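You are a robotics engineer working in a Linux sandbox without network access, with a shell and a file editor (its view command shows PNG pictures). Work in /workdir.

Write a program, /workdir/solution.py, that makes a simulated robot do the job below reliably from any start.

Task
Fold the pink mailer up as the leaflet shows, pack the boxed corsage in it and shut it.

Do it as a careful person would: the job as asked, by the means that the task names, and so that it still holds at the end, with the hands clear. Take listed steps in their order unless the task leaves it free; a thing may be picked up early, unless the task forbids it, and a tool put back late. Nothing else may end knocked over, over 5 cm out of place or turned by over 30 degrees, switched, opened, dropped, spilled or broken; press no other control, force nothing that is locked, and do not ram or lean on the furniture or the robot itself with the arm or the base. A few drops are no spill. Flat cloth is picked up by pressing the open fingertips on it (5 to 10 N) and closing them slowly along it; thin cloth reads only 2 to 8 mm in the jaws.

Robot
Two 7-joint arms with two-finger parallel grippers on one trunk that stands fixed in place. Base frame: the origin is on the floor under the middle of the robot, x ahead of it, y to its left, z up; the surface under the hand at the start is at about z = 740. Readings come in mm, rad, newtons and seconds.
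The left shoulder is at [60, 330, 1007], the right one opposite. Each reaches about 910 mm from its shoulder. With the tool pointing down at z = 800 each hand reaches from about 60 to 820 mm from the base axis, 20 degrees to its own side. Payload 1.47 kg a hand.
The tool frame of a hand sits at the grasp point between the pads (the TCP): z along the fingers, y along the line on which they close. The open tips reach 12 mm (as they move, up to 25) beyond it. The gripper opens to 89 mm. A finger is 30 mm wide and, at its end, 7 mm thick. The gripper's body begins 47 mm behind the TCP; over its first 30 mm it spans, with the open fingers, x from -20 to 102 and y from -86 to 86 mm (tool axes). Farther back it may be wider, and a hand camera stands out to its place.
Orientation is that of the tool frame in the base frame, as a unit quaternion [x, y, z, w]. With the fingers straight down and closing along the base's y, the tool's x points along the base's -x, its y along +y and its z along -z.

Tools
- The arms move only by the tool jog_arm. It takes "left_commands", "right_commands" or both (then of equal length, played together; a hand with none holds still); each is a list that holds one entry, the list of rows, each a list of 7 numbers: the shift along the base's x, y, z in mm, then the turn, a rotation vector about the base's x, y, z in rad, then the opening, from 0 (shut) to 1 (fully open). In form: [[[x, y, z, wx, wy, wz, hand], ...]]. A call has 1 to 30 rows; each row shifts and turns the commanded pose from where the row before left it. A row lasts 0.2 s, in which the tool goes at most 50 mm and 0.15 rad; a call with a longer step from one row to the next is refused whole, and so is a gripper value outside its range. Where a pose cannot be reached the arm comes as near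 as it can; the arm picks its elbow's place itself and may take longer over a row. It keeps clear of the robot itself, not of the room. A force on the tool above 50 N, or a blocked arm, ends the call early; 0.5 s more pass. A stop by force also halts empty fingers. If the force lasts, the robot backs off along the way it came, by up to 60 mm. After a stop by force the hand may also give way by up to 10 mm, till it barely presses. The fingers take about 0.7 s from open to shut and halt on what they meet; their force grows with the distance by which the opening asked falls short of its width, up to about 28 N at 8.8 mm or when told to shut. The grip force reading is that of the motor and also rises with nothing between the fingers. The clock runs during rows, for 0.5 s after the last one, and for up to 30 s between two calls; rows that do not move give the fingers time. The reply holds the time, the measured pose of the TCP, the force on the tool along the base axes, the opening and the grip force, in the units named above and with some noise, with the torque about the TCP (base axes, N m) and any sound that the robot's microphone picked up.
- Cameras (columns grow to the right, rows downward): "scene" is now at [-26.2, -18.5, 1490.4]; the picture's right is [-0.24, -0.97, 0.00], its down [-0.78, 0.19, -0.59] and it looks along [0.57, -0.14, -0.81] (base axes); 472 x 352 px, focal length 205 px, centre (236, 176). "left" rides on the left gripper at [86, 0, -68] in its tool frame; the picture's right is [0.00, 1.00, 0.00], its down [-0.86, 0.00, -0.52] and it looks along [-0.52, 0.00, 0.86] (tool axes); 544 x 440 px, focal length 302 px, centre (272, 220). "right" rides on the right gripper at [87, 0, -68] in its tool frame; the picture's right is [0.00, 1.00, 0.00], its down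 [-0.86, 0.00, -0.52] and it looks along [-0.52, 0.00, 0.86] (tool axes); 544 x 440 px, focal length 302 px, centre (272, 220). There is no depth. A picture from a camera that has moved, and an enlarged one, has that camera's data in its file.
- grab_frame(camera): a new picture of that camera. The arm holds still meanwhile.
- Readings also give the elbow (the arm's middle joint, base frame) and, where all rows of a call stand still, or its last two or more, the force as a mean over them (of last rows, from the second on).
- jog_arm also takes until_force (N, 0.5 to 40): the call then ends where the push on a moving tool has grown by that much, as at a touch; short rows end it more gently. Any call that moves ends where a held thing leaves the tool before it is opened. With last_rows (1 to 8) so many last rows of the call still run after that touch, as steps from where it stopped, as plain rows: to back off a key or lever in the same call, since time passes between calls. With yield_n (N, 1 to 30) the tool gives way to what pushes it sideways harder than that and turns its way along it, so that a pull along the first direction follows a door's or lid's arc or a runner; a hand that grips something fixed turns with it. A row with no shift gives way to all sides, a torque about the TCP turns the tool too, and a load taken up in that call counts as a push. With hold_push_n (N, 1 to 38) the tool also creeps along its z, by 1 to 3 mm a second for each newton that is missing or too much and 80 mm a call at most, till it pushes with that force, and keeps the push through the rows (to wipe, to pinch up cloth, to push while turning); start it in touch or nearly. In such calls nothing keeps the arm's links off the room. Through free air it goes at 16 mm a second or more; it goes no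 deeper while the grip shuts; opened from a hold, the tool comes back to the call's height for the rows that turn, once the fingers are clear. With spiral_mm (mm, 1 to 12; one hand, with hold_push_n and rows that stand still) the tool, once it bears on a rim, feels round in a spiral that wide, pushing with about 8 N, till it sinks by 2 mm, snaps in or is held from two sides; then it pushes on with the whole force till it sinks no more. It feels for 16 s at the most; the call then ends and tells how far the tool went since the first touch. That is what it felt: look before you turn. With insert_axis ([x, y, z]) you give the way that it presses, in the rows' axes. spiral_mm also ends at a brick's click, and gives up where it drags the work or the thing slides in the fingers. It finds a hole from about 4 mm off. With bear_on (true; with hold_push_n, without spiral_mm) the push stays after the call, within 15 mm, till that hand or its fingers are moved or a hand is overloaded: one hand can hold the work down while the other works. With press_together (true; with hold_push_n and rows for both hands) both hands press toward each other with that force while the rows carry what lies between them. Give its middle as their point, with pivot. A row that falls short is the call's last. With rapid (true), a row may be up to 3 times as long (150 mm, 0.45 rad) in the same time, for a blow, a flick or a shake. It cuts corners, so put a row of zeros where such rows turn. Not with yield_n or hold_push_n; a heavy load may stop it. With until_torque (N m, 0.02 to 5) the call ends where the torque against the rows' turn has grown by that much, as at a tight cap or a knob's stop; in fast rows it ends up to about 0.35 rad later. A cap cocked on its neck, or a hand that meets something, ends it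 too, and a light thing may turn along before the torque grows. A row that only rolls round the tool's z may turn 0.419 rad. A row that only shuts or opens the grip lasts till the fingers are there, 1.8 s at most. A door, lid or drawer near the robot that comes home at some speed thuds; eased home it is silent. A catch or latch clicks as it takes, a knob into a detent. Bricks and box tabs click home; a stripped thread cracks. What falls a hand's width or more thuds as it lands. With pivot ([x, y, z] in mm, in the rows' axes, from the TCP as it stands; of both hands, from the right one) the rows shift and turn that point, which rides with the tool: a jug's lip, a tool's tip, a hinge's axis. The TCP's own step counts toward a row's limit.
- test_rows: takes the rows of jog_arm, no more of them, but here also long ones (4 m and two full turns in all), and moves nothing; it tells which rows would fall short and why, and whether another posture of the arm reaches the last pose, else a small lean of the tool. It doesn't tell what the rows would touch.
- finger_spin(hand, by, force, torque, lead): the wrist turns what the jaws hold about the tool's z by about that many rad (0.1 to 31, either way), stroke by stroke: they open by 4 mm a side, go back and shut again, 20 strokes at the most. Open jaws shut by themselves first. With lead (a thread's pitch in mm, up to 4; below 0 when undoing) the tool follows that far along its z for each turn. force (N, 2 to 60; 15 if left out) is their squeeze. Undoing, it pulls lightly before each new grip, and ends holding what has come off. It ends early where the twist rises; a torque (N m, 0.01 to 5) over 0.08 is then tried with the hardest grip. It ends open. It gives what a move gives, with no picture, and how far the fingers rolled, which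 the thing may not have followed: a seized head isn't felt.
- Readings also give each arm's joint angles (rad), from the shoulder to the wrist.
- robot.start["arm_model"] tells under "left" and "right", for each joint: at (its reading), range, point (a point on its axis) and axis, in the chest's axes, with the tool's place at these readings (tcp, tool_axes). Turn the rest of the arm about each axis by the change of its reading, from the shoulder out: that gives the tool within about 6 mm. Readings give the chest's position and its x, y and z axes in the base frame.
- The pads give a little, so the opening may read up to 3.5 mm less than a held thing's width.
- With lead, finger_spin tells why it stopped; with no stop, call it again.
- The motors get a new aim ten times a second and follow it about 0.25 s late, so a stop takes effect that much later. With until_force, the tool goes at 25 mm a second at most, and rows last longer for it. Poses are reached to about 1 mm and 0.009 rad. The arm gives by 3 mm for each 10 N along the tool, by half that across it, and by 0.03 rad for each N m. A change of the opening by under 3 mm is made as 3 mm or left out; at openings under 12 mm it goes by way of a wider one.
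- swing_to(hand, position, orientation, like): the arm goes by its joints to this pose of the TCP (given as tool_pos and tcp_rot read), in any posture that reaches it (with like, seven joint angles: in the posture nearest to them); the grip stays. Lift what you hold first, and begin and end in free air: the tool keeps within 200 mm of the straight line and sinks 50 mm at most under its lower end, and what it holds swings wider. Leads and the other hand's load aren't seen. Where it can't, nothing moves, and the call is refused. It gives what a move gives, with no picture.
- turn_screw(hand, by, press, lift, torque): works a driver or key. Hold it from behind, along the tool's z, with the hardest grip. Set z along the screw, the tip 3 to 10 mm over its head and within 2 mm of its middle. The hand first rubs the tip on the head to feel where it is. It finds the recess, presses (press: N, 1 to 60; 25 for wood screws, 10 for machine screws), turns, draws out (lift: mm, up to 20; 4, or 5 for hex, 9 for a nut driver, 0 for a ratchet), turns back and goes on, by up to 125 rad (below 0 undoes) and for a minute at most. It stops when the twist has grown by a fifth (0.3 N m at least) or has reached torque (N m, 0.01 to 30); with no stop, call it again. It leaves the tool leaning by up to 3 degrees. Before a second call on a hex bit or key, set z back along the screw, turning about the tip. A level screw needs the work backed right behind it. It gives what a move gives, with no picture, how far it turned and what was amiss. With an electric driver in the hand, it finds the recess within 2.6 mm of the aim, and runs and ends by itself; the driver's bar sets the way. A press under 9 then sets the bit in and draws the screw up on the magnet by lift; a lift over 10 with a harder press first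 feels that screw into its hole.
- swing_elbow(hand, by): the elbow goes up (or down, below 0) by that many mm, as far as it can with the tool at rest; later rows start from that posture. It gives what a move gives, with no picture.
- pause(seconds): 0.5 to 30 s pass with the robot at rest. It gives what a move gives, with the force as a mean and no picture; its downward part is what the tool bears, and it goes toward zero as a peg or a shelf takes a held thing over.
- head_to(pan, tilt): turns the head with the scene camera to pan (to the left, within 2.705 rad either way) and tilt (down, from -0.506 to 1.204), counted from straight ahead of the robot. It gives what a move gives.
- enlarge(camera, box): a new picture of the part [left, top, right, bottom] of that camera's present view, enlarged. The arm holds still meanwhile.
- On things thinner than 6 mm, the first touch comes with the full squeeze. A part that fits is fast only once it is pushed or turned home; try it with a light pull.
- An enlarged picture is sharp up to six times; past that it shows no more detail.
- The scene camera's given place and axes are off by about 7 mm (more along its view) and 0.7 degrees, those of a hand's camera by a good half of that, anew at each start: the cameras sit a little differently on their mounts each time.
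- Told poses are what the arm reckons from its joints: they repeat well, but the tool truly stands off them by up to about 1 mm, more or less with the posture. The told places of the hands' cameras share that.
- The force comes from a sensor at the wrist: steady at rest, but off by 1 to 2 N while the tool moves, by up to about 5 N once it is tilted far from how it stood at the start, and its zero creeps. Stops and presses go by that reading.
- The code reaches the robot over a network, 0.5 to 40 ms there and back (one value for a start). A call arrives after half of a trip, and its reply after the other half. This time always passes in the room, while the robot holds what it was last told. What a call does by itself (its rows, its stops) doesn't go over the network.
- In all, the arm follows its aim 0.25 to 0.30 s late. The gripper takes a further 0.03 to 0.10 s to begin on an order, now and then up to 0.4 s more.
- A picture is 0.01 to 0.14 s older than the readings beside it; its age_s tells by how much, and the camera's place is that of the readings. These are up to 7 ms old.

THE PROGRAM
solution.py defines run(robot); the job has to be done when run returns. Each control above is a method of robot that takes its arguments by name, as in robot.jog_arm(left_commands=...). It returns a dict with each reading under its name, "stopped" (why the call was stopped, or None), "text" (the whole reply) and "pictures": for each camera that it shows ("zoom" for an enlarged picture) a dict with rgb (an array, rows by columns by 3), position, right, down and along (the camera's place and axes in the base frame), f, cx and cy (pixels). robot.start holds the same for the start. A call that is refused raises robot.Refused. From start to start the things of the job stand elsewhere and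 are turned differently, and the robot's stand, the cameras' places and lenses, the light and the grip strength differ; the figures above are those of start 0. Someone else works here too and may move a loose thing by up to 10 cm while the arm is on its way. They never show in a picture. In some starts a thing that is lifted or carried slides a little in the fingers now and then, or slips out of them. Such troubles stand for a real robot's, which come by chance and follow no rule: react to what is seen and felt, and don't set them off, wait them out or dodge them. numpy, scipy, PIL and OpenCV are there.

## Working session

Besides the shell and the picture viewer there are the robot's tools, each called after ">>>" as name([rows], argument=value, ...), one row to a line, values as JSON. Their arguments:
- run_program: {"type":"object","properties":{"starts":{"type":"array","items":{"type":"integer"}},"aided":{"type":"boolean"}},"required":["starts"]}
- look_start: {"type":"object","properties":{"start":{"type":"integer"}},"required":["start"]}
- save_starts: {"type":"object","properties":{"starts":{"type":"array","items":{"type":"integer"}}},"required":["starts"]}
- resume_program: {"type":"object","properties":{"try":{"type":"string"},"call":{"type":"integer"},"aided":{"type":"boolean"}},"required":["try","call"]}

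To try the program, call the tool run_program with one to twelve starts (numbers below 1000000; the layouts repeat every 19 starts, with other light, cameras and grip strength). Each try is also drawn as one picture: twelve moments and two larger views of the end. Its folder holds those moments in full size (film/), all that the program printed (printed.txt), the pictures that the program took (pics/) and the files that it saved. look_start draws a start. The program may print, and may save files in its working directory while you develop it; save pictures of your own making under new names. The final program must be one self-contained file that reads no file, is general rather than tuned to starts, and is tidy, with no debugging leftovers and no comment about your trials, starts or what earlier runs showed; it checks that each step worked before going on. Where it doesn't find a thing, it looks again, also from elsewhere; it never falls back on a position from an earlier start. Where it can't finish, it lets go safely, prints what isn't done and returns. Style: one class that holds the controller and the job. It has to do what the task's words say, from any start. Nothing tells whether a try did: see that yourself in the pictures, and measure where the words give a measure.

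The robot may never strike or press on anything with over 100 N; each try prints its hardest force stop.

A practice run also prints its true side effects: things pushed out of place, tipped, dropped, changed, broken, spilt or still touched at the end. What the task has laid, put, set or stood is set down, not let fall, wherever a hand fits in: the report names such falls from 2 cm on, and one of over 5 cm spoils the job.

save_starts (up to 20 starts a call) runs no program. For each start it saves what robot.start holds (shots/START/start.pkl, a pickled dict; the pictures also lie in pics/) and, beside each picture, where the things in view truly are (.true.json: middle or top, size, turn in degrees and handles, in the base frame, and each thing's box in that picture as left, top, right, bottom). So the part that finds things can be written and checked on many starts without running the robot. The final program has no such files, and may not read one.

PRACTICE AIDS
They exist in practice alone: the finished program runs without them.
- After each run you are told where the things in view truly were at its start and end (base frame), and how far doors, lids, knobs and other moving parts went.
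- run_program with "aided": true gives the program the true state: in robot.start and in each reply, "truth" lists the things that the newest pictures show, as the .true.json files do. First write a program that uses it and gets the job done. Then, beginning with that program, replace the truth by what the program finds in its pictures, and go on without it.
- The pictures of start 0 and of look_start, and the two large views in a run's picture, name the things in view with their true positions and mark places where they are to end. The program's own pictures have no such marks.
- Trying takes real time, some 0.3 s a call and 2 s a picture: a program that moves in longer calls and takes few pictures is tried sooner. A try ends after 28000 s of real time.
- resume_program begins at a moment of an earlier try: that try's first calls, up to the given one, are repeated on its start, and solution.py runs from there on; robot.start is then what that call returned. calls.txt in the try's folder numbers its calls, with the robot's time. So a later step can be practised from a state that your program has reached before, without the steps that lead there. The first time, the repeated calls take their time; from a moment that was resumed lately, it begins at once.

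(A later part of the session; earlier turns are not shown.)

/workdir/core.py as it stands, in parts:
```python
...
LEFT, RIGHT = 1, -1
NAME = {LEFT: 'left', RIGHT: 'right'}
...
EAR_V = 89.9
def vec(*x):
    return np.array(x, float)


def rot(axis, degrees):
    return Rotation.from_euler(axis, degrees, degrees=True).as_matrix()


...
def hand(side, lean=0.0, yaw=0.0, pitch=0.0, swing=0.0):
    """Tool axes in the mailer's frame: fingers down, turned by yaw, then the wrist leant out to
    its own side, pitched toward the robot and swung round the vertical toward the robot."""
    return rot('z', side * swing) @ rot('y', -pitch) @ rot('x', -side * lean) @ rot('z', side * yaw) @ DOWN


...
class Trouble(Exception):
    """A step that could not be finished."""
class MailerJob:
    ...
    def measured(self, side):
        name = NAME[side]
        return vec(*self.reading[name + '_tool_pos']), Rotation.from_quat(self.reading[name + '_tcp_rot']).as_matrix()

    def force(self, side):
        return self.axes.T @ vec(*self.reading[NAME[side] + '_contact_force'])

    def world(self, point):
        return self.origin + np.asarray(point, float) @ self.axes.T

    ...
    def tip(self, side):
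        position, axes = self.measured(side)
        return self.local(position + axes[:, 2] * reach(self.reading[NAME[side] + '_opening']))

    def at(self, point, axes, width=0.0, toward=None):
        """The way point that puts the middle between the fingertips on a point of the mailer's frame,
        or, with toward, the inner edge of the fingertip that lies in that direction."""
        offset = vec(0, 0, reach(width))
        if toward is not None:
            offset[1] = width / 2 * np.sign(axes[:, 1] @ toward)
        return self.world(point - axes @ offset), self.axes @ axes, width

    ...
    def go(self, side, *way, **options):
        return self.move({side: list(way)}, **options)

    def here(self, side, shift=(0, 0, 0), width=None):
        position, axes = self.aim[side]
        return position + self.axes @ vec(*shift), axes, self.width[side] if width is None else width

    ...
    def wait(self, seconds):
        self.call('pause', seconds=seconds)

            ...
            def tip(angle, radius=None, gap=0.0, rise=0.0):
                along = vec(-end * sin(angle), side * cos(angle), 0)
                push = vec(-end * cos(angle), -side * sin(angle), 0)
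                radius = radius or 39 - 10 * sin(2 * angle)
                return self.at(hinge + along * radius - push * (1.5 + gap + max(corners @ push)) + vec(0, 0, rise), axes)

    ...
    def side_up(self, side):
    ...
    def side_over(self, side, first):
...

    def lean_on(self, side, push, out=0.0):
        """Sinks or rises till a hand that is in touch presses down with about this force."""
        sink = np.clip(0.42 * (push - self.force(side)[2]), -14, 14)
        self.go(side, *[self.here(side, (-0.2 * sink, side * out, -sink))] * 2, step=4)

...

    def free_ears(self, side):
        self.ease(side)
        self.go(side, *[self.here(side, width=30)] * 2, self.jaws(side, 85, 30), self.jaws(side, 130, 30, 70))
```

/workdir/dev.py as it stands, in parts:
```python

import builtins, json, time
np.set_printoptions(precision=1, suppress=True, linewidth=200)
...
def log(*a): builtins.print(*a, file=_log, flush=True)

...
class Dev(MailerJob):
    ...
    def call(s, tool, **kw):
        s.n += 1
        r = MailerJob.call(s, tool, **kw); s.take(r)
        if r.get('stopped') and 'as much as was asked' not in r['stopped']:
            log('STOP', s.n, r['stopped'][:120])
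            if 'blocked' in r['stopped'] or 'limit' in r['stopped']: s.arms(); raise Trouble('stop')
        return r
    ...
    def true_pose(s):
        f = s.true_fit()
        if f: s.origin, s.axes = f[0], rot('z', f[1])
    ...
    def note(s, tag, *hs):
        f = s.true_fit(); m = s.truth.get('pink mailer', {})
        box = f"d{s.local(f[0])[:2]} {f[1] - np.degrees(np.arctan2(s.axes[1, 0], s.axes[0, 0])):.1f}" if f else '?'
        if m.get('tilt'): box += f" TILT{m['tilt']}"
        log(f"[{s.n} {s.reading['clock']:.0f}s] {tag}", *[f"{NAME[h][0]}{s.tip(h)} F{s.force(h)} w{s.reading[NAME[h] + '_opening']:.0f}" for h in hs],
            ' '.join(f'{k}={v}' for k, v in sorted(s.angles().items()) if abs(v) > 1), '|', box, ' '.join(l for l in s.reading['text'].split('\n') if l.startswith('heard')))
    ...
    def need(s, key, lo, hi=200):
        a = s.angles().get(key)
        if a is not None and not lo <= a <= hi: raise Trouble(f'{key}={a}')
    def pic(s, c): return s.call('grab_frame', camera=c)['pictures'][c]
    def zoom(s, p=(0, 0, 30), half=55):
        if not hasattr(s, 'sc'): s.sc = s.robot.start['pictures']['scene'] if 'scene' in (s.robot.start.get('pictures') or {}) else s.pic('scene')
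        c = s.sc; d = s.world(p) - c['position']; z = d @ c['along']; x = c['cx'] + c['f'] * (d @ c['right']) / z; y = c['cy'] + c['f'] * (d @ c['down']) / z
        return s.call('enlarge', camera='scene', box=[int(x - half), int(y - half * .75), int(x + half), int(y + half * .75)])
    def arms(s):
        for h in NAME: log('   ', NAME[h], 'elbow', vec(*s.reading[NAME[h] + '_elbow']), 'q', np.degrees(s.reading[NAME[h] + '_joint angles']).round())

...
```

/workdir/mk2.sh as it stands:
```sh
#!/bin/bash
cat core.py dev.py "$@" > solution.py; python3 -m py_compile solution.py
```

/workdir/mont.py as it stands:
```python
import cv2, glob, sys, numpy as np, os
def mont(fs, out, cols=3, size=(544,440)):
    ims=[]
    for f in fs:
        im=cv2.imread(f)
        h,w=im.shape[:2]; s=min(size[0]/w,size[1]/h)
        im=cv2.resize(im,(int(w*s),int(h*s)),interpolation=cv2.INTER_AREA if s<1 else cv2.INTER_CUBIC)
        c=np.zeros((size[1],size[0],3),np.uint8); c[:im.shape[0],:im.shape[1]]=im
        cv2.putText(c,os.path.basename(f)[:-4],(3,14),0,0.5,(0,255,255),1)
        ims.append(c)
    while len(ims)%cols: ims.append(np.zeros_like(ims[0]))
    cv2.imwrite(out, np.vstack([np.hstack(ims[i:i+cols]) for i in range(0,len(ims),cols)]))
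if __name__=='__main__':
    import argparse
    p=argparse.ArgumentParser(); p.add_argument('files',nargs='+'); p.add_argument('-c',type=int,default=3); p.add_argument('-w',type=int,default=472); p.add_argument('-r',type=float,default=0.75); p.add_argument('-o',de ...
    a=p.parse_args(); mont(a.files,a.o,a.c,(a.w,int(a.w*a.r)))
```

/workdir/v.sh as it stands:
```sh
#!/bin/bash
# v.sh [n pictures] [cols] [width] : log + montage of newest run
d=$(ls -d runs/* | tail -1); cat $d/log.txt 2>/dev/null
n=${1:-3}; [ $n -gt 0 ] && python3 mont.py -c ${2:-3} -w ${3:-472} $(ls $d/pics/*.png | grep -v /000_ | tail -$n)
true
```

```bash
cd /workdir && cat runs/052_start3/log.txt; cat runs/047_start3/log.txt | tail -22
cat > t3.py <<'EOF'
START=92
def fine(j,tag,s=LEFT):
    n='pink mailer '+NAME[s]
    a={k[len(n):]:round(t['now'],1) for k,t in j.truth.items() if k.startswith(n) and 'now' in t and 'wall' in k}
    log(f"[{j.n} {j.reading['clock']:.0f}] {tag}", j.tip(s), 'F',j.force(s),'T',np.round(j.reading[NAME[s]+'_wrist_torque'],2).tolist(),'w',j.reading[NAME[s]+'_opening'],'g',j.reading[NAME[s]+'_grip_force'],list(a.values()),round(sum(list(a.values())[1:]),1),'R',j.force(-s), ' '.join(l for l in j.reading['text'].split('\n') if l.startswith('heard')))
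def main(j):
    j.strain[RIGHT]=vec(-1.5,-5,-8.7); j.width[RIGHT]=0; j.width[LEFT]=0
    j.pic('left'); j.true_pose(); j.wait(1); j.note('start',LEFT,RIGHT)
    s=LEFT
    j.go(s,*[j.here(s,(0,s*(3+.5*s*j.force(s)[1]),0),14)]*3); fine(j,'loose')
    j.go(s,*[j.here(s,(0,0,0),10.3)]*3); fine(j,'w10')
    j.go(s,j.here(s,(0,s*2,-11)),step=4); fine(j,'touch')
    for F in (22,30,36,40,43):
        sink=.3*(F-j.force(s)[2]); j.go(s,*[j.here(s,(-.2*sink,s*.6*sink,-sink))]*2,step=3); fine(j,'push')
        if j.clicks: break
    for k in range(3):
        if j.clicks: break
        p,R,w=j.aim[s]+(j.width[s],)
        c=j.world(vec(-28,s*88.5,65))+j.aim[s][0]-j.measured(s)[0]; T=j.axes@rot('x',s*1.2)@j.axes.T
        j.go(s,*[(c+T@(p-c),T@R,w)]*3); fine(j,'rock')
        sink=.25*(42-j.force(s)[2]); j.go(s,*[j.here(s,(-.2*sink,s*.6*sink,-sink))]*2,step=3); fine(j,'push')
EOF
./mk2.sh t3.py
```

```text
[94 205s] start l[26.2 89.  30.7] F[-1.6 -0.4  1. ] w9 r[  0.3 -90.1   4.9] F[-1.5 -0.6 24.5] w3 bw=91 fw=92 lfe=90 lid=5 liw=123 llw=-2 low=90 lwt=55 rbe=90 rfe=90 | d[0. 0.] 0.0 
[95 206s] loose l[26.7 90.4 31.3] F[-0.4 -3.9 -0.1] w14 bw=91 fw=92 lfe=90 lid=5 liw=123 llw=-2 low=90 lwt=53 rbe=90 rfe=90 | d[-0.   0.2] -0.0 
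[96 208s] touch l[26.8 90.9 23.7] F[-3.1 -5.7 13.4] w14 bw=91 fw=92 lfe=90 lid=5 liw=123 llw=-2 low=90 lwt=55 rbe=90 rfe=90 | d[-0.   0.2] -0.0 
[97 209s] push l[26.4 90.6 20.7] F[-6.9 -8.  26.3] w14 bw=91 fw=92 lfe=90 lid=5 liw=110 llw=-2 low=90 lwt=69 rbe=90 rfe=90 | d[0.4 0.2] -0.2 
OFF 98 left [ 2.  -6.2  5.8] 0.031 [-4.  -9.9 22.6] 
[98 210s] rock l[26.5 91.4 20.8] F[-4.  -9.9 22.6] w15 bw=91 fw=92 lfe=90 lid=5 liw=109 llw=-2 low=90 lwt=69 rbe=90 rfe=90 | d[0.4 0.2] -0.2 
[-0.06, 1.12, 0.19]
OFF 99 left [ 1.8 -6.3  6.1] 0.035 [ -3.4 -10.2  21.8] 
[99 211s] rock l[26.2 92.4 21.2] F[ -3.4 -10.2  21.8] w15 bw=91 fw=92 lfe=90 lid=5 liw=110 llw=-2 low=90 lwt=70 rbe=90 rfe=90 | d[0.4 0.2] -0.2 
[-0.1, 1.08, 0.1]
OFF 100 left [ 1.9 -6.7  6.1] 0.038 [ -1.8 -11.4  18.2] 
[100 212s] rock l[26.4 92.9 21.3] F[ -1.8 -11.4  18.2] w16 bw=91 fw=92 lfe=90 lid=5 liw=110 llw=-2 low=90 lwt=70 rbe=90 rfe=90 | d[0.4 0.4] -0.1 
[-0.36, 1.12, -0.04]
OFF 101 left [ 1.9 -7.2  6.2] 0.045 [ -1.  -10.9  16. ] 
[101 214s] rock l[26.4 93.3 21.6] F[ -1.  -10.9  16. ] w17 bw=91 fw=92 lfe=90 lid=5 liw=110 llw=-2 low=90 lwt=70 rbe=90 rfe=90 | d[0.4 0.4] -0.1 
[-0.52, 1.14, -0.22]
[90 172s] start l[-7.7 77.7 30.5] F[ 0.1 -0.8  1.7] w34 r[ -0.  -90.3   5. ] F[-0.9  3.1 27.2] w3 bw=91 fw=92 lfe=90 lid=4 liw=132 llw=-5 low=90 lwt=11 rbe=90 rfe=90 | d[0. 0.] 0.0 
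[91 173s] pitched l[29.1 78.3 30.9] F[-1.3 -1.5  1.6] w34 bw=91 fw=92 lfe=90 lid=4 liw=138 llw=-5 low=90 lwt=9 rbe=90 rfe=90 | d[0. 0.] 0.0 
[93 177s] pinched l[28.6 89.2 30.7] F[-0.3 -3.   2.1] w9 r[ -1.5 -91.3  13.9] F[ 0.4  2.4 -0.2] w3 bw=91 fw=91 lfe=90 lid=4 liw=123 llw=-2 low=90 lwt=57 rbe=89 rfe=89 | d[-1.2 -0.7] -0.2 TILT1 
[94 180s] pressed r[ -0.1 -89.2   5. ] F[-1.9  2.7 19.9] w3 bw=91 fw=91 lfe=90 lid=4 liw=121 llw=-2 low=90 lwt=59 rbe=89 rfe=89 | d[-0.3  1.4] 0.2 TILT1 
[95 180s] view l[29.5 89.  29.4] F[-0.7  0.1  1. ] w9 r[ -0.2 -90.6   5. ] F[-1.9  2.7 19.9] w3 bw=91 fw=91 lfe=90 lid=4 liw=121 llw=-2 low=90 lwt=59 rbe=89 rfe=89 | d[0. 0.] 0.0 TILT1 
[97 181s] loose l[30.5 90.9 30.4] F[ 0.2 -4.  -0.4] w15 r[ -0.2 -90.7   4.9] F[-1.7  3.  19.8] w3 bw=91 fw=92 lfe=90 lid=4 liw=122 llw=-3 low=90 lwt=55 rbe=89 rfe=89 | d[-0.   0.2] 0.0 
[99 183s] push 12 l[29.6 91.4 23.6] F[-2.8 -1.3 10.6] w15 r[ -0.2 -90.8   4.9] F[-1.5  3.2 20. ] w3 bw=91 fw=92 lfe=90 lid=4 liw=121 llw=-3 low=90 lwt=57 rbe=89 rfe=89 | d[-0.   0.2] 0.0 
[101 184s] push 20 l[29.  91.2 21.7] F[-1.7 -3.5 15.3] w14 r[ -0.2 -90.8   5. ] F[-1.5  2.8 20.1] w3 bw=91 fw=92 lfe=90 lid=5 liw=112 llw=-2 low=90 lwt=68 rbe=89 rfe=89 | d[-0.   0.2] 0.0 
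[103 186s] push 30 l[28.9 90.9 20.6] F[-4.3 -1.3 30.1] w14 r[ -0.2 -90.8   5. ] F[-1.1  2.8 19.9] w3 bw=91 fw=92 lfe=90 lid=5 liw=108 low=90 lwt=71 rbe=89 rfe=89 | d[0. 0.] 0.0 
[105 188s] push 38 l[28.6 91.1 19.7] F[-4.7 -2.2 37.6] w14 r[ -0.2 -90.9   4.9] F[-0.6  3.4 19.2] w3 bw=91 fw=92 lfe=90 lid=5 liw=107 low=90 lwt=72 rbe=89 rfe=89 | d[0.2 0. ] -0.2 
[107 190s] shut l[28.7 89.5 18.8] F[-4.5 -5.1 35.4] w10 r[ -0.1 -90.9   4.9] F[ 0.1  3.8 18.6] w3 bw=91 fw=91 lfe=90 lid=5 liw=100 low=90 lwt=80 rbe=89 rfe=89 | d[-0.   0.2] 0.0 
e: [0.13, 0.4, 0.02]
right_opening: 3.1
right_grip_force: 25.5
right_joint angles: [-1.267, -0.429, 2.239, 2.395, 0.492, 0.449, -2.51]
right_elbow: [53.9, -173.0, 1260.1]
left joints allow a turn about the tool's z of: [2.443, -5.061]
chest position: [-0.7, -0.0, 1007.0]
chest axes: [[1.0, 0.0, 0.0007], [0.0, 1.0, 0.0003], [-0.0007, -0.0003, 1.0]]
head pan, tilt: [0.113, 1.037]
heard: click, click
```

>>> resume_program(try="049_start3", call=92, aided=true)

```text
start 3: the program ran to its end; ended at 216 s after 12 calls; force stops 0; side effects: mailer is still touched; mailer right front ear is still touched; mailer right back ear is still touched; mailer right side is still touched; mailer left roll is still touched; mailer left inner is still touched; picture: runs/053_start3/film.png
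truly, at the start (base frame, mm): pink mailer middle [344.0, 89.0, 741.0], turned -97.0 degrees; boxed corsage middle [502.0, -124.0, 757.0], turned 157.0 degrees; pink mailer inside top [348.0, 88.0, 743.0], turned -97.0 degrees; pink mailer right back ear middle [413.0, -36.0, 741.0], turned to 0.0 degrees (shut 90.0, open 0.0); pink mailer right lid wing middle [501.0, -35.0, 741.0], turned to 0.0 degrees (shut 90.0, open 0.0); pink mailer right inner wall middle [320.0, -98.0, 741.0], turned to 0.0 degrees (shut 90.0, open 0.0); pink mailer right wall top middle [324.0, -66.0, 741.0], turned to 0.0 degrees (shut 90.0, open 0.0); pink mailer right outer wall middle [328.0, -33.0, 741.0], turned to -0.0 degrees (shut 90.0, open 0.0); pink mailer left inner wall middle [367.0, 275.0, 741.0], turned to 0.0 degrees (shut 90.0, open 0.0); pink mailer left wall top middle [363.0, 243.0, 741.0], turned to 0.0 degrees (shut 90.0, open 0.0); pink mailer left outer wall middle [359.0, 211.0, 741.0], turned to -0.0 degrees (shut 90.0, open 0.0); pink mailer left back ear middle [442.0, 192.0, 741.0], turned to 0.0 degrees (shut 90.0, open 0.0); pink mailer left front ear middle [274.0, 213.0, 741.0], turned to -0.0 degrees (shut 90.0, open 0.0); pink mailer lid middle [513.0, 67.0, 741.0], turned to -0.0 degrees (shut 90.0, open 0.0); pink mailer back wall middle [429.0, 78.0, 741.0], turned to -0.0 degrees (shut 90.0, open 0.0); pink mailer left lid wing middle [527.0, 170.0, 741.0], turned to 0.0 degrees (shut 90.0, open 0.0)
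truly, at the end (base frame, mm): pink mailer middle [352.0, 99.0, 741.0], turned -93.0 degrees; boxed corsage middle [502.0, -124.0, 757.0], turned 157.0 degrees; pink mailer inside top [356.0, 99.0, 743.0], turned -93.0 degrees; pink mailer left outer wall middle [358.0, 193.0, 771.0], turned to 89.6 degrees (shut 90.0, open 0.0); pink mailer left inner wall middle [357.0, 186.0, 771.0], turned to 89.5 degrees (shut 90.0, open 0.0); pink mailer left wall top middle [357.0, 189.0, 800.0], turned to 90.9 degrees (shut 90.0, open 0.0); pink mailer right front ear middle [316.0, 11.0, 769.0], turned to 90.1 degrees (shut 90.0, open 0.0); pink mailer right back ear middle [378.0, 8.0, 769.0], turned to 90.2 degrees (shut 90.0, open 0.0); pink mailer right outer wall middle [345.0, -24.0, 742.0], turned to 0.2 degrees (shut 90.0, open 0.0); pink mailer left front ear middle [327.0, 191.0, 769.0], turned to 89.5 degrees (shut 90.0, open 0.0); pink mailer right wall top middle [343.0, -56.0, 742.0], turned to 0.3 degrees (shut 90.0, open 0.0); pink mailer left lid wing middle [409.0, 200.0, 856.0], turned to -1.5 degrees (shut 90.0, open 0.0); pink mailer back wall middle [408.0, 96.0, 771.0], turned to 91.0 degrees (shut 90.0, open 0.0); pink mailer right inner wall middle [341.0, -89.0, 742.0], turned to 0.2 degrees (shut 90.0, open 0.0); pink mailer front wall middle [296.0, 102.0, 771.0], turned to 91.3 degrees (shut 90.0, open 0.0); pink mailer lid middle [402.0, 96.0, 855.0], turned to 4.7 degrees (shut 90.0, open 0.0)
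truly, parts that move: pink mailer right back ear turns from 90 (shut) to 0 (open) degrees: 0 at the start, 0 to 90.3 on the way, 90.2 at the end; pink mailer right lid wing turns from 90 (shut) to 0 (open) degrees: 0 at the start, 0 to 0 on the way, 0 at the end; pink mailer right inner wall turns from 90 (shut) to 0 (open) degrees: 0 at the start, 0 to 0.2 on the way, 0.2 at the end; pink mailer right wall top turns from 90 (shut) to 0 (open) degrees: 0 at the start, 0 to 0.3 on the way, 0.3 at the end; pink mailer right outer wall turns from 90 (shut) to 0 (open) degrees: -0 at the start, -0 to 0.2 on the way, 0.2 at the end; pink mailer left inner wall turns from 90 (shut) to 0 (open) degrees: 0 at the start, 0 to 126.1 on the way, 89.5 at the end; pink mailer left wall top turns from 90 (shut) to 0 (open) degrees: 0 at the start, 0 to 90.9 on the way, 90.9 at the end; pink mailer left outer wall turns from 90 (shut) to 0 (open) degrees: -0 at the start, -0 to 90.6 on the way, 89.6 at the end
```

```bash
cd /workdir && ./v.sh 0
```

```text
[94 205s] start l[26.2 89.  30.7] F[-1.5 -0.6  1. ] w9 r[  0.3 -90.1   4.9] F[-1.7 -0.6 24.7] w3 bw=91 fw=92 lfe=90 lid=5 liw=123 llw=-2 low=90 lwt=55 rbe=90 rfe=90 | d[0. 0.] 0.0 
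[95 206] loose [26.7 90.4 31.3] F [-0.3 -4.  -0.2] T [-0.03, 0.08, 0.03] w 14.0 g 2.3 [53.4, 123.0, 90.5] 213.5 R [-1.7 -0.7 24.4] 
[96 208] w10 [26.1 89.4 31.1] F [-0.  -5.  -0.1] T [-0.06, 0.07, 0.03] w 11.2 g 2.1 [53.7, 123.2, 90.5] 213.7 R [-1.6 -0.7 24.6] 
[97 209] touch [27.5 89.7 24. ] F [-2.8 -6.2 12.2] T [-0.06, 0.32, 0.01] w 11.2 g 2.5 [55.5, 122.6, 90.5] 213.1 R [-0.9  0.2 23.8] 
[98 210] push [26.7 89.7 22.4] F [-5.6 -7.5 24. ] T [0.13, 0.95, -0.1] w 10.8 g 1.1 [59.7, 119.4, 90.4] 209.8 R [-0.8  0.4 23.5] 
[99 211] push [26.6 90.  21.2] F [-6.3 -7.8 26.1] T [0.13, 1.1, 0.21] w 10.5 g 1.0 [68.3, 111.6, 90.0] 201.6 R [-0.5  0.8 23.1] 
[100 212] push [26.3 89.7 20. ] F [-9.3 -8.9 36.7] T [0.15, 1.54, 0.26] w 10.5 g 1.5 [70.0, 109.7, 89.9] 199.6 R [-0.2  1.3 22.3] 
[101 213] push [26.4 89.7 19.7] F [ -8.7 -10.4  37.9] T [0.15, 1.6, 0.27] w 10.8 g 1.5 [71.0, 108.4, 89.8] 198.2 R [-0.4  1.2 22.5] 
[102 214] push [26.4 89.6 19.2] F [ -8.9 -10.   45.4] T [0.14, 1.87, 0.26] w 10.8 g 2.3 [71.8, 107.3, 89.8] 197.1 R [-0.2  1.4 22.2] 
OFF 103 left [ 3.5 -9.3 10.2] 0.051 [ -7.3 -12.   41.1] 
[103 215] rock [26.4 90.3 19.1] F [ -7.3 -12.   41.1] T [0.12, 1.86, 0.31] w 10.8 g 2.6 [72.2, 107.4, 89.8] 197.2 R [-0.2  1.4 22.3] 
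[104 216] push [26.5 90.5 17.8] F [ -7.1 -11.5  38.7] T [0.24, 1.7, 0.26] w 10.8 g 2.2 [90.9, 89.5, 89.6] 179.1 R [ 0.2  1.5 21.9] heard: click, click
```

```bash
cd /workdir
python3 - <<'EOF'
import re
s=open('core.py').read()
a=s.index('    def lean_on'); b=s.index('    def free_ears')
s=s[:a]+'''    def lean_on(self, side, load):
        """Moves a hand that is in touch till it feels about this force."""
        miss = load - self.force(side)
        sink = np.clip(0.31 * miss[2], -14, 8)
        shift = vec(-0.3 * sink, side * 0.5 * sink, -sink) - np.clip(0.4 * miss, -3, 3) * vec(1, 1, 0)
        return self.go(side, *[self.here(side, shift)] * 2, step=5)

    def latch(self, side):
        """Presses the top of a rolled wall down with the palm, between jaws that only guide it, till its tabs click home."""
        idle = self.force(side)
        self.go(side, *[self.here(side, (0, side * 2, 0), 14)] * 3, *[self.here(side, (0, side * 2, 0), 10)] * 4)
        self.go(side, self.here(side, (0, side, -11)), step=4)
        heard = self.clicks
        for push in (24, 33, 40, 44, 47, 55):
            self.note('push', side)
            stopped = self.lean_on(side, idle + vec(0, -side * 4, push))
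            if stopped or self.clicks > heard:
                break
        self.note('latched', side)
        self.lean_on(side, idle + vec(0, 0, 10))
        self.go(side, *[self.here(side, width=0)] * 4)
        self.note('shut', side)
        self.go(side, *[self.here(side)] * 4, hold_push_n=20, bear_on=True, insert_axis=[0, 0, -1])
        self.note('kept', side)
        self.strain[side] = vec(-2, side * 4, -7)
        return self.clicks > heard

'''+s[b:]
open('core.py','w').write(s)
EOF
cat > t3.py <<'EOF'
START=92
def main(j):
    j.strain[RIGHT]=vec(-1.5,-5,-8.7); j.width[RIGHT]=0; j.width[LEFT]=0
    j.pic('left'); j.true_pose(); j.wait(1); j.note('start',LEFT,RIGHT)
    if not j.latch(LEFT): raise Trouble('no latch')
    j.free_ears(RIGHT); j.note('freed',LEFT,RIGHT); j.zoom()
    j.side_up(RIGHT); j.note('up',LEFT,RIGHT); j.zoom(); j.need('row',30)
    j.side_over(RIGHT,False); j.zoom(); j.need('rwt',45)
    j.latch(RIGHT); j.zoom(); j.arms()
EOF
./mk2.sh t3.py
```

```text
(no output)
```

>>> resume_program(try="049_start3", call=92, aided=true)

```text
start 3: the program ran to its end; ended at 214 s after 10 calls; force stops 1, the hardest at 54 N; side effects: mailer is still touched; mailer right front ear is still touched; mailer right back ear is still touched; mailer right side is still touched; mailer left side is still touched; mailer left roll is still touched; picture: runs/054_start3/film.png
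truly, at the start (base frame, mm): pink mailer middle [344.0, 89.0, 741.0], turned -97.0 degrees; boxed corsage middle [502.0, -124.0, 757.0], turned 157.0 degrees; pink mailer inside top [348.0, 88.0, 743.0], turned -97.0 degrees; pink mailer right back ear middle [413.0, -36.0, 741.0], turned to 0.0 degrees (shut 90.0, open 0.0); pink mailer right lid wing middle [501.0, -35.0, 741.0], turned to 0.0 degrees (shut 90.0, open 0.0); pink mailer right inner wall middle [320.0, -98.0, 741.0], turned to 0.0 degrees (shut 90.0, open 0.0); pink mailer right wall top middle [324.0, -66.0, 741.0], turned to 0.0 degrees (shut 90.0, open 0.0); pink mailer right outer wall middle [328.0, -33.0, 741.0], turned to -0.0 degrees (shut 90.0, open 0.0); pink mailer left inner wall middle [367.0, 275.0, 741.0], turned to 0.0 degrees (shut 90.0, open 0.0); pink mailer left wall top middle [363.0, 243.0, 741.0], turned to 0.0 degrees (shut 90.0, open 0.0); pink mailer left outer wall middle [359.0, 211.0, 741.0], turned to -0.0 degrees (shut 90.0, open 0.0); pink mailer left back ear middle [442.0, 192.0, 741.0], turned to 0.0 degrees (shut 90.0, open 0.0); pink mailer left front ear middle [274.0, 213.0, 741.0], turned to -0.0 degrees (shut 90.0, open 0.0); pink mailer lid middle [513.0, 67.0, 741.0], turned to -0.0 degrees (shut 90.0, open 0.0); pink mailer back wall middle [429.0, 78.0, 741.0], turned to -0.0 degrees (shut 90.0, open 0.0); pink mailer left lid wing middle [527.0, 170.0, 741.0], turned to 0.0 degrees (shut 90.0, open 0.0)
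truly, at the end (base frame, mm): pink mailer middle [353.0, 99.0, 742.0], turned -93.0 degrees; boxed corsage middle [502.0, -124.0, 757.0], turned 157.0 degrees; pink mailer inside top [357.0, 99.0, 743.0], turned -93.0 degrees; pink mailer left inner wall middle [359.0, 185.0, 774.0], turned to 111.0 degrees (shut 90.0, open 0.0); pink mailer left outer wall middle [359.0, 192.0, 771.0], turned to 90.0 degrees (shut 90.0, open 0.0); pink mailer left wall top middle [359.0, 189.0, 802.0], turned to 68.2 degrees (shut 90.0, open 0.0); pink mailer right front ear middle [317.0, 11.0, 769.0], turned to 90.1 degrees (shut 90.0, open 0.0); pink mailer right back ear middle [379.0, 7.0, 770.0], turned to 90.2 degrees (shut 90.0, open 0.0); pink mailer right outer wall middle [346.0, -24.0, 742.0], turned to 0.1 degrees (shut 90.0, open 0.0); pink mailer left front ear middle [328.0, 191.0, 769.0], turned to 89.6 degrees (shut 90.0, open 0.0); pink mailer right wall top middle [344.0, -57.0, 742.0], turned to 0.3 degrees (shut 90.0, open 0.0); pink mailer left lid wing middle [410.0, 199.0, 856.0], turned to -1.5 degrees (shut 90.0, open 0.0); pink mailer back wall middle [409.0, 95.0, 772.0], turned to 91.0 degrees (shut 90.0, open 0.0); pink mailer right inner wall middle [342.0, -89.0, 742.0], turned to 0.2 degrees (shut 90.0, open 0.0); pink mailer front wall middle [298.0, 102.0, 771.0], turned to 91.3 degrees (shut 90.0, open 0.0); pink mailer lid middle [403.0, 96.0, 856.0], turned to 4.7 degrees (shut 90.0, open 0.0)
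truly, parts that move: pink mailer right back ear turns from 90 (shut) to 0 (open) degrees: 0 at the start, 0 to 90.3 on the way, 90.2 at the end; pink mailer right lid wing turns from 90 (shut) to 0 (open) degrees: 0 at the start, 0 to 0 on the way, 0 at the end; pink mailer right inner wall turns from 90 (shut) to 0 (open) degrees: 0 at the start, 0 to 0.2 on the way, 0.2 at the end; pink mailer right wall top turns from 90 (shut) to 0 (open) degrees: 0 at the start, 0 to 0.3 on the way, 0.3 at the end; pink mailer right outer wall turns from 90 (shut) to 0 (open) degrees: -0 at the start, -0 to 0.2 on the way, 0.1 at the end; pink mailer left inner wall turns from 90 (shut) to 0 (open) degrees: 0 at the start, 0 to 126.1 on the way, 111 at the end; pink mailer left wall top turns from 90 (shut) to 0 (open) degrees: 0 at the start, 0 to 69.6 on the way, 68.2 at the end; pink mailer left outer wall turns from 90 (shut) to 0 (open) degrees: -0 at the start, -0 to 90.6 on the way, 90 at the end
```

```bash
cd /workdir && ./v.sh 6
```

```text
[94 205s] start l[26.2 89.  30.7] F[-1.6 -0.4  1. ] w9 r[  0.3 -90.1   4.9] F[-1.5 -0.6 24.5] w3 bw=91 fw=92 lfe=90 lid=5 liw=123 llw=-2 low=90 lwt=55 rbe=90 rfe=90 | d[0. 0.] 0.0 
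[96 208s] push l[26.6 89.  23.8] F[-2.9 -3.8 13.7] w10 bw=91 fw=92 lfe=90 lid=5 liw=123 llw=-2 low=90 lwt=55 rbe=90 rfe=90 | d[-0.2  0.4] 0.1 
[97 210s] push l[26.1 88.9 22. ] F[-4.7 -6.3 25.8] w10 bw=91 fw=92 lfe=90 lid=5 liw=116 llw=-2 low=90 lwt=62 rbe=90 rfe=90 | d[-0.2  0.4] 0.1 
[98 210s] push l[26.  89.3 20.6] F[-2.7 -4.2 30.6] w11 bw=91 fw=92 lfe=90 lid=5 liw=109 llw=-2 low=90 lwt=69 rbe=90 rfe=90 | d[-0.2  0.4] 0.1 
[99 211s] push l[25.4 89.2 20.2] F[-3.5 -4.5 39.5] w11 bw=91 fw=92 lfe=90 lid=5 liw=109 llw=-2 low=90 lwt=70 rbe=90 rfe=90 | d[-0.2  0.4] 0.1 
[100 212s] push l[25.2 89.2 19.8] F[-4.  -5.1 44.6] w11 bw=91 fw=92 lfe=90 lid=5 liw=109 llw=-2 low=90 lwt=70 rbe=90 rfe=90 | d[-0.   0.4] 0.1 
[101 213s] push l[25.2 89.2 19.6] F[-1.5 -5.7 46.1] w11 bw=91 fw=92 lfe=90 lid=5 liw=109 llw=-2 low=90 lwt=70 rbe=90 rfe=90 | d[-0.   0.4] 0.1 
STOP 102 stopped in row 2 (left hand): the force on the tool passed its limit at 54 N (the readings are from after the stop); the
    left elbow [ 103.   337.  1301.1] q [  76.   -5.  -56.  160. -126.   15.  -39.]
    right elbow [  54.1 -174.  1261.1] q [ -72.  -24.  128.  138.   28.   26. -144.]
TROUBLE stop
[102 214s] end l[26.9 89.1 19.2] F[-0.1 -0.7  8.4] w11 r[  1.4 -89.9   5. ] F[0.5 0.1 0.4] w3 bw=91 fw=91 lfe=90 lid=5 liw=111 llw=-2 low=90 lwt=68 rbe=90 rfe=90 | d[1.4 0.3] -0.2 
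```

```bash
cd /workdir && cat >> dev.py <<'EOF'
def fine(j,tag,s=LEFT):
    n='pink mailer '+NAME[s]
    a={k[len(n):]:round(t['now'],1) for k,t in j.truth.items() if k.startswith(n) and 'now' in t and 'wall' in k}
    o,t,i=[a.get(k,0) for k in (' outer wall',' wall top',' inner wall')]
    log(f"[{j.n} {j.reading['clock']:.0f}] {tag}", j.tip(s), 'F',j.force(s),'T',np.round(j.reading[NAME[s]+'_wrist_torque'],2).tolist(),'w',j.reading[NAME[s]+'_opening'],'g',j.reading[NAME[s]+'_grip_force'],o,t,round(t+i,1),'other',j.force(-s), ' '.join(l for l in j.reading['text'].split('\n') if l.startswith('heard')))
EOF
cat > t3.py <<'EOF'
START=92
def main(j):
    j.strain[RIGHT]=vec(-1.5,-5,-8.7); j.width[RIGHT]=0; j.width[LEFT]=0
    j.pic('left'); j.true_pose(); j.wait(1); j.note('start',LEFT,RIGHT)
    s=LEFT
    def pose(z,out,roll,w): return j.at(vec(28,s*(EAR_V+out),z),hand(s,lean=0,pitch=36),w) if roll is None else j.at(vec(28,s*(EAR_V+out),z),rot('x',s*roll)@hand(s,pitch=36),w)
    j.go(s,*[pose(31,0,0,14)]*3,pose(31,1.5,3,14),pose(31,1.5,3,14)); fine(j,'loose')
    j.go(s,j.here(s,(0,s*2,-11)),step=4); fine(j,'touch')
    for F,L in ((20,6),(26,6),(32,6),(36,4),(39,2),(42,2),(45,2),(47,2)):
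        j.lean_on(s,vec(-1,-s*(L+1),F)); fine(j,'push')
        if j.clicks: break
EOF
./mk2.sh t3.py
```

```text
(no output)
```

>>> resume_program(try="049_start3", call=92, aided=true)

```text
start 3: the program ran to its end; ended at 214 s after 10 calls; force stops 1, the hardest at 53 N; side effects: mailer is still touched; mailer right front ear is still touched; mailer right back ear is still touched; mailer right side is still touched; mailer left roll is still touched; mailer left inner is still touched; picture: runs/055_start3/film.png
truly, at the start (base frame, mm): pink mailer middle [344.0, 89.0, 741.0], turned -97.0 degrees; boxed corsage middle [502.0, -124.0, 757.0], turned 157.0 degrees; pink mailer inside top [348.0, 88.0, 743.0], turned -97.0 degrees; pink mailer right back ear middle [413.0, -36.0, 741.0], turned to 0.0 degrees (shut 90.0, open 0.0); pink mailer right lid wing middle [501.0, -35.0, 741.0], turned to 0.0 degrees (shut 90.0, open 0.0); pink mailer right inner wall middle [320.0, -98.0, 741.0], turned to 0.0 degrees (shut 90.0, open 0.0); pink mailer right wall top middle [324.0, -66.0, 741.0], turned to 0.0 degrees (shut 90.0, open 0.0); pink mailer right outer wall middle [328.0, -33.0, 741.0], turned to -0.0 degrees (shut 90.0, open 0.0); pink mailer left inner wall middle [367.0, 275.0, 741.0], turned to 0.0 degrees (shut 90.0, open 0.0); pink mailer left wall top middle [363.0, 243.0, 741.0], turned to 0.0 degrees (shut 90.0, open 0.0); pink mailer left outer wall middle [359.0, 211.0, 741.0], turned to -0.0 degrees (shut 90.0, open 0.0); pink mailer left back ear middle [442.0, 192.0, 741.0], turned to 0.0 degrees (shut 90.0, open 0.0); pink mailer left front ear middle [274.0, 213.0, 741.0], turned to -0.0 degrees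 (shut 90.0, open 0.0); pink mailer lid middle [513.0, 67.0, 741.0], turned to -0.0 degrees (shut 90.0, open 0.0); pink mailer back wall middle [429.0, 78.0, 741.0], turned to -0.0 degrees (shut 90.0, open 0.0); pink mailer left lid wing middle [527.0, 170.0, 741.0], turned to 0.0 degrees (shut 90.0, open 0.0)
truly, at the end (base frame, mm): pink mailer middle [352.0, 100.0, 742.0], turned -93.0 degrees; boxed corsage middle [502.0, -124.0, 757.0], turned 157.0 degrees; pink mailer inside top [356.0, 99.0, 743.0], turned -93.0 degrees; pink mailer left inner wall middle [357.0, 186.0, 774.0], turned to 108.9 degrees (shut 90.0, open 0.0); pink mailer left outer wall middle [357.0, 193.0, 771.0], turned to 89.9 degrees (shut 90.0, open 0.0); pink mailer left wall top middle [357.0, 190.0, 802.0], turned to 69.4 degrees (shut 90.0, open 0.0); pink mailer right front ear middle [317.0, 12.0, 769.0], turned to 90.1 degrees (shut 90.0, open 0.0); pink mailer right back ear middle [379.0, 8.0, 769.0], turned to 90.1 degrees (shut 90.0, open 0.0); pink mailer right outer wall middle [346.0, -23.0, 742.0], turned to 0.1 degrees (shut 90.0, open 0.0); pink mailer left front ear middle [326.0, 191.0, 769.0], turned to 89.5 degrees (shut 90.0, open 0.0); pink mailer right wall top middle [344.0, -56.0, 742.0], turned to 0.3 degrees (shut 90.0, open 0.0); pink mailer left lid wing middle [408.0, 200.0, 856.0], turned to -1.5 degrees (shut 90.0, open 0.0); pink mailer back wall middle [408.0, 97.0, 771.0], turned to 91.0 degrees (shut 90.0, open 0.0); pink mailer right inner wall middle [342.0, -88.0, 742.0], turned to 0.2 degrees (shut 90.0, open 0.0); pink mailer front wall middle [297.0, 103.0, 771.0], turned to 91.4 degrees (shut 90.0, open 0.0); pink mailer lid middle [402.0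, 97.0, 855.0], turned to 4.8 degrees (shut 90.0, open 0.0)
truly, parts that move: pink mailer right back ear turns from 90 (shut) to 0 (open) degrees: 0 at the start, 0 to 90.3 on the way, 90.1 at the end; pink mailer right lid wing turns from 90 (shut) to 0 (open) degrees: 0 at the start, 0 to 0 on the way, 0 at the end; pink mailer right inner wall turns from 90 (shut) to 0 (open) degrees: 0 at the start, 0 to 0.2 on the way, 0.2 at the end; pink mailer right wall top turns from 90 (shut) to 0 (open) degrees: 0 at the start, 0 to 0.3 on the way, 0.3 at the end; pink mailer right outer wall turns from 90 (shut) to 0 (open) degrees: -0 at the start, -0 to 0.2 on the way, 0.1 at the end; pink mailer left inner wall turns from 90 (shut) to 0 (open) degrees: 0 at the start, 0 to 126.1 on the way, 108.9 at the end; pink mailer left wall top turns from 90 (shut) to 0 (open) degrees: 0 at the start, 0 to 69.5 on the way, 69.4 at the end; pink mailer left outer wall turns from 90 (shut) to 0 (open) degrees: -0 at the start, -0 to 90.6 on the way, 89.9 at the end
```

```bash
cd /workdir && ./v.sh 0
```

```text
[94 205s] start l[26.2 89.  30.7] F[-1.5 -0.6  1. ] w9 r[  0.3 -90.1   4.9] F[-1.7 -0.6 24.7] w3 bw=91 fw=92 lfe=90 lid=5 liw=123 llw=-2 low=90 lwt=55 rbe=90 rfe=90 | d[0. 0.] 0.0 
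[95 207] loose [28.7 90.1 31.5] F [-1.9 -4.3  2.5] T [-0.07, 0.12, 0.01] w 14.3 g 1.5 90.5 53.2 176.5 other [-1.  -0.2 23.6] 
[96 208] touch [29.3 90.3 23.6] F [-2.6 -6.5 12.7] T [-0.02, 0.43, 0.12] w 14.3 g 2.2 90.5 54.6 177.5 other [-0.7  0.8 23.2] 
[97 209] push [29.  90.1 22.9] F [-3.  -7.6 19. ] T [0.08, 0.79, 0.25] w 14.0 g 1.3 90.5 56.3 177.9 other [-0.7  0.8 23.2] 
[98 210] push [28.6 90.2 21.4] F [-2.3 -7.7 24.2] T [0.17, 1.12, 0.29] w 13.6 g 0.8 90.3 61.2 178.4 other [-0.7  0.7 22.9] 
[99 211] push [28.4 90.4 20.5] F [-1.3 -8.2 26.9] T [0.17, 1.27, 0.34] w 13.6 g 0.7 89.9 69.3 178.8 other [-0.7  0.5 23.5] 
[100 212] push [28.1 90.4 19.8] F [-2.6 -5.6 36.2] T [0.18, 1.75, 0.24] w 13.6 g 0.0 89.9 69.5 178.8 other [-0.7  0.8 23. ] 
[101 213] push [28.1 90.2 19.7] F [-1.  -4.6 37.8] T [0.18, 1.85, 0.26] w 13.6 g 0.0 89.8 69.5 178.7 other [-0.4  0.8 22.9] 
STOP 102 stopped in row 2 (left hand): the force on the tool passed its limit at 53 N (the readings are from after the stop); the
    left elbow [ 102.   335.8 1302. ] q [  74.   -5.  -53.  160. -120.   16.  -46.]
    right elbow [  54.  -174.1 1259.9] q [ -73.  -24.  128.  137.   28.   26. -144.]
TROUBLE stop
[102 214s] end l[26.4 91.  18.3] F[ 2.4 -3.1 13.6] w14 r[  0.8 -89.2   4.9] F[1.  1.3 0.3] w3 bw=91 fw=91 lfe=90 lid=5 liw=109 llw=-2 low=90 lwt=69 rbe=90 rfe=90 | d[0.1 1.2] 0.1 
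```

```bash
cd /workdir && cat > t3.py <<'EOF'
START=92
def main(j):
    j.strain[RIGHT]=vec(-1.5,-5,-8.7); j.width[RIGHT]=0; j.width[LEFT]=0
    j.pic('left'); j.true_pose(); j.wait(1); j.note('start',LEFT,RIGHT)
    s=LEFT
    j.go(s,*[j.here(s,(0,0,0),8)]*5); fine(j,'loose')
    j.go(s,j.here(s,(0,s*0,-11)),step=4); fine(j,'touch')
    for F,L in ((20,2),(26,2),(32,2),(36,2),(39,2),(42,2),(45,2),(47,2)):
        j.lean_on(s,vec(-1,s*(L-1),F)); fine(j,'push')
        if j.clicks: break
EOF
./mk2.sh t3.py
```

```text
(no output)
```

>>> resume_program(try="049_start3", call=92, aided=true)

```text
start 3: the program ran to its end; ended at 216 s after 12 calls; force stops 0; side effects: mailer is still touched; mailer right front ear is still touched; mailer right back ear is still touched; mailer right side is still touched; mailer left side is still touched; mailer left roll is still touched; picture: runs/056_start3/film.png
truly, at the start (base frame, mm): pink mailer middle [344.0, 89.0, 741.0], turned -97.0 degrees; boxed corsage middle [502.0, -124.0, 757.0], turned 157.0 degrees; pink mailer inside top [348.0, 88.0, 743.0], turned -97.0 degrees; pink mailer right back ear middle [413.0, -36.0, 741.0], turned to 0.0 degrees (shut 90.0, open 0.0); pink mailer right lid wing middle [501.0, -35.0, 741.0], turned to 0.0 degrees (shut 90.0, open 0.0); pink mailer right inner wall middle [320.0, -98.0, 741.0], turned to 0.0 degrees (shut 90.0, open 0.0); pink mailer right wall top middle [324.0, -66.0, 741.0], turned to 0.0 degrees (shut 90.0, open 0.0); pink mailer right outer wall middle [328.0, -33.0, 741.0], turned to -0.0 degrees (shut 90.0, open 0.0); pink mailer left inner wall middle [367.0, 275.0, 741.0], turned to 0.0 degrees (shut 90.0, open 0.0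); pink mailer left wall top middle [363.0, 243.0, 741.0], turned to 0.0 degrees (shut 90.0, open 0.0); pink mailer left outer wall middle [359.0, 211.0, 741.0], turned to -0.0 degrees (shut 90.0, open 0.0); pink mailer left back ear middle [442.0, 192.0, 741.0], turned to 0.0 degrees (shut 90.0, open 0.0); pink mailer left front ear middle [274.0, 213.0, 741.0], turned to -0.0 degrees (shut 90.0, open 0.0); pink mailer lid middle [513.0, 67.0, 741.0], turned to -0.0 degrees (shut 90.0, open 0.0); pink mailer back wall middle [429.0, 78.0, 741.0], turned to -0.0 degrees (shut 90.0, open 0.0); pink mailer left lid wing middle [527.0, 170.0, 741.0], turned to 0.0 degrees (shut 90.0, open 0.0)
truly, at the end (base frame, mm): pink mailer middle [352.0, 99.0, 741.0], turned -93.0 degrees; boxed corsage middle [502.0, -124.0, 757.0], turned 157.0 degrees; pink mailer inside top [356.0, 98.0, 743.0], turned -93.0 degrees; pink mailer left inner wall middle [357.0, 185.0, 774.0], turned to 107.2 degrees (shut 90.0, open 0.0); pink mailer left outer wall middle [357.0, 192.0, 771.0], turned to 89.8 degrees (shut 90.0, open 0.0); pink mailer left wall top middle [357.0, 189.0, 802.0], turned to 71.8 degrees (shut 90.0, open 0.0); pink mailer right front ear middle [316.0, 11.0, 769.0], turned to 90.2 degrees (shut 90.0, open 0.0); pink mailer right back ear middle [378.0, 7.0, 769.0], turned to 90.3 degrees (shut 90.0, open 0.0); pink mailer right outer wall middle [345.0, -24.0, 742.0], turned to 0.2 degrees (shut 90.0, open 0.0); pink mailer left front ear middle [326.0, 190.0, 769.0], turned to 89.5 degrees (shut 90.0, open 0.0); pink mailer right wall top middle [343.0, -57.0, 742.0], turned to 0.3 degrees (shut 90.0, open 0.0); pink mailer left lid wing middle [408.0, 199.0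, 856.0], turned to -1.5 degrees (shut 90.0, open 0.0); pink mailer back wall middle [408.0, 95.0, 771.0], turned to 91.0 degrees (shut 90.0, open 0.0); pink mailer right inner wall middle [341.0, -89.0, 742.0], turned to 0.2 degrees (shut 90.0, open 0.0); pink mailer front wall middle [296.0, 102.0, 771.0], turned to 91.5 degrees (shut 90.0, open 0.0); pink mailer lid middle [402.0, 96.0, 855.0], turned to 4.6 degrees (shut 90.0, open 0.0)
truly, parts that move: pink mailer right back ear turns from 90 (shut) to 0 (open) degrees: 0 at the start, 0 to 90.3 on the way, 90.3 at the end; pink mailer right lid wing turns from 90 (shut) to 0 (open) degrees: 0 at the start, 0 to 0 on the way, 0 at the end; pink mailer right inner wall turns from 90 (shut) to 0 (open) degrees: 0 at the start, 0 to 0.2 on the way, 0.2 at the end; pink mailer right wall top turns from 90 (shut) to 0 (open) degrees: 0 at the start, 0 to 0.3 on the way, 0.3 at the end; pink mailer right outer wall turns from 90 (shut) to 0 (open) degrees: -0 at the start, -0 to 0.2 on the way, 0.2 at the end; pink mailer left inner wall turns from 90 (shut) to 0 (open) degrees: 0 at the start, 0 to 126.1 on the way, 107.2 at the end; pink mailer left wall top turns from 90 (shut) to 0 (open) degrees: 0 at the start, 0 to 71.8 on the way, 71.8 at the end; pink mailer left outer wall turns from 90 (shut) to 0 (open) degrees: -0 at the start, -0 to 90.6 on the way, 89.8 at the end
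```

```bash
cd /workdir && ./v.sh 0
```

```text
[94 205s] start l[26.2 89.  30.7] F[-1.6 -0.4  1. ] w9 r[  0.3 -90.1   4.9] F[-1.5 -0.6 24.5] w3 bw=91 fw=92 lfe=90 lid=5 liw=123 llw=-2 low=90 lwt=55 rbe=90 rfe=90 | d[0. 0.] 0.0 
[95 208] loose [26.3 89.  31.3] F [2.3 0.5 0.9] T [0.08, 0.02, 0.01] w 10.5 g 6.5 90.5 55.4 177.4 other [-1.3 -0.4 24.3] 
[96 209] touch [26.1 88.8 23.9] F [-3.1  4.9 20.6] T [0.21, 0.41, -0.04] w 10.1 g 5.8 90.5 57.0 178.2 other [-0.6  0.5 23.1] 
[97 210] push [26.  88.9 23.6] F [-2.2  2.2 18.6] T [0.28, 0.44, 0.06] w 10.1 g 5.6 90.4 58.2 178.5 other [-1.   0.  23.8] 
[98 211] push [26.1 89.2 22.6] F [-1.9 -0.7 25.1] T [0.39, 0.74, 0.19] w 10.1 g 5.4 90.4 59.4 178.9 other [-0.6  0.7 23. ] 
[99 212] push [25.6 89.1 22.2] F [-1.1 -1.3 29.7] T [0.44, 1.01, 0.29] w 9.4 g 5.6 90.3 62.1 179.5 other [-0.6  0.4 23.2] 
[100 212] push [25.4 88.9 20.5] F [-3.5  0.1 36.9] T [0.47, 1.3, 0.36] w 10.1 g 5.3 90.0 69.0 179.6 other [-0.6  0.6 23.2] 
[101 213] push [25.4 88.8 20.3] F [-1.8  0.8 36.6] T [0.45, 1.35, 0.28] w 10.1 g 5.7 89.9 69.9 179.3 other [-0.7  0.2 23.4] 
[102 214] push [25.3 88.7 20. ] F [-2.   0.9 43.3] T [0.49, 1.57, 0.3] w 10.5 g 6.5 89.8 70.8 179.1 other [-0.7  0.4 23.1] 
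[103 215] push [25.3 88.7 19.9] F [-0.2  1.7 42.9] T [0.47, 1.6, 0.25] w 10.5 g 6.3 89.8 71.3 178.9 other [-0.6  0.3 23.3] 
[104 216] push [25.5 88.7 20.1] F [-1.2  0.5 46.3] T [0.48, 1.68, 0.25] w 10.8 g 6.6 89.8 71.7 178.9 other [-0.5  0.3 23. ] 
```

```bash
cd /workdir && python3 - <<'EOF'
s=open('core.py').read()
a=s.index('    def latch'); b=s.index('    def free_ears')
s=s[:a]+'''    def latch(self, side):
        """Presses the top of a rolled wall down with the palm, between jaws that only guide it, till its tabs click home."""
        idle, heard = self.force(side), self.clicks
        self.go(side, *[self.here(side, width=8)] * 5, self.here(side, (0, 0, -11), 8), step=4)
        for push, width in ((28, 8), (36, 8), (38, 8), (38, 11.5), (43, 11.5), (47, 11.5), (53, 11.5), (62, 11.5)):
            self.width[side] = width
            stopped = self.lean_on(side, idle + vec(0, 0, push))
            self.fine('push', side)
            if stopped or self.clicks > heard:
                break
        self.note('latched', side)
        self.lean_on(side, idle + vec(0, 0, 10))
        self.go(side, *[self.here(side, width=0)] * 4)
        self.note('shut', side)
        self.go(side, *[self.here(side)] * 4, hold_push_n=20, bear_on=True, insert_axis=[0, 0, -1])
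        self.note('kept', side)
        self.strain[side] = vec(-2, side * 4, -7)
        return self.clicks > heard

'''+s[b:]
open('core.py','w').write(s)
s=open('dev.py').read()
s=s.replace("if 'blocked' in r['stopped'] or 'limit' in r['stopped']: s.arms(); raise Trouble('stop')","if ('blocked' in r['stopped'] or 'limit' in r['stopped']) and 'lean_on' not in [f.name for f in traceback.extract_stack()]: s.arms(); raise Trouble('stop')")
s=s.replace("import builtins, json, time","import builtins, json, time, traceback")
s+="Dev.fine = fine\n"
open('dev.py','w').write(s)
EOF
cat > t3.py <<'EOF'
START=92
def main(j):
    j.strain[RIGHT]=vec(-1.5,-5,-8.7); j.width[RIGHT]=0; j.width[LEFT]=0
    j.pic('left'); j.true_pose(); j.wait(1); j.note('start',LEFT,RIGHT)
    if not j.latch(LEFT): raise Trouble('no latch')
    j.free_ears(RIGHT); j.note('freed',LEFT,RIGHT); j.zoom()
    j.side_up(RIGHT); j.note('up',LEFT,RIGHT); j.zoom(); j.need('row',30)
    j.side_over(RIGHT,False); j.zoom(); j.need('rwt',45)
    j.latch(RIGHT); j.zoom(); j.arms()
EOF
./mk2.sh t3.py
```

```text
(no output)
```

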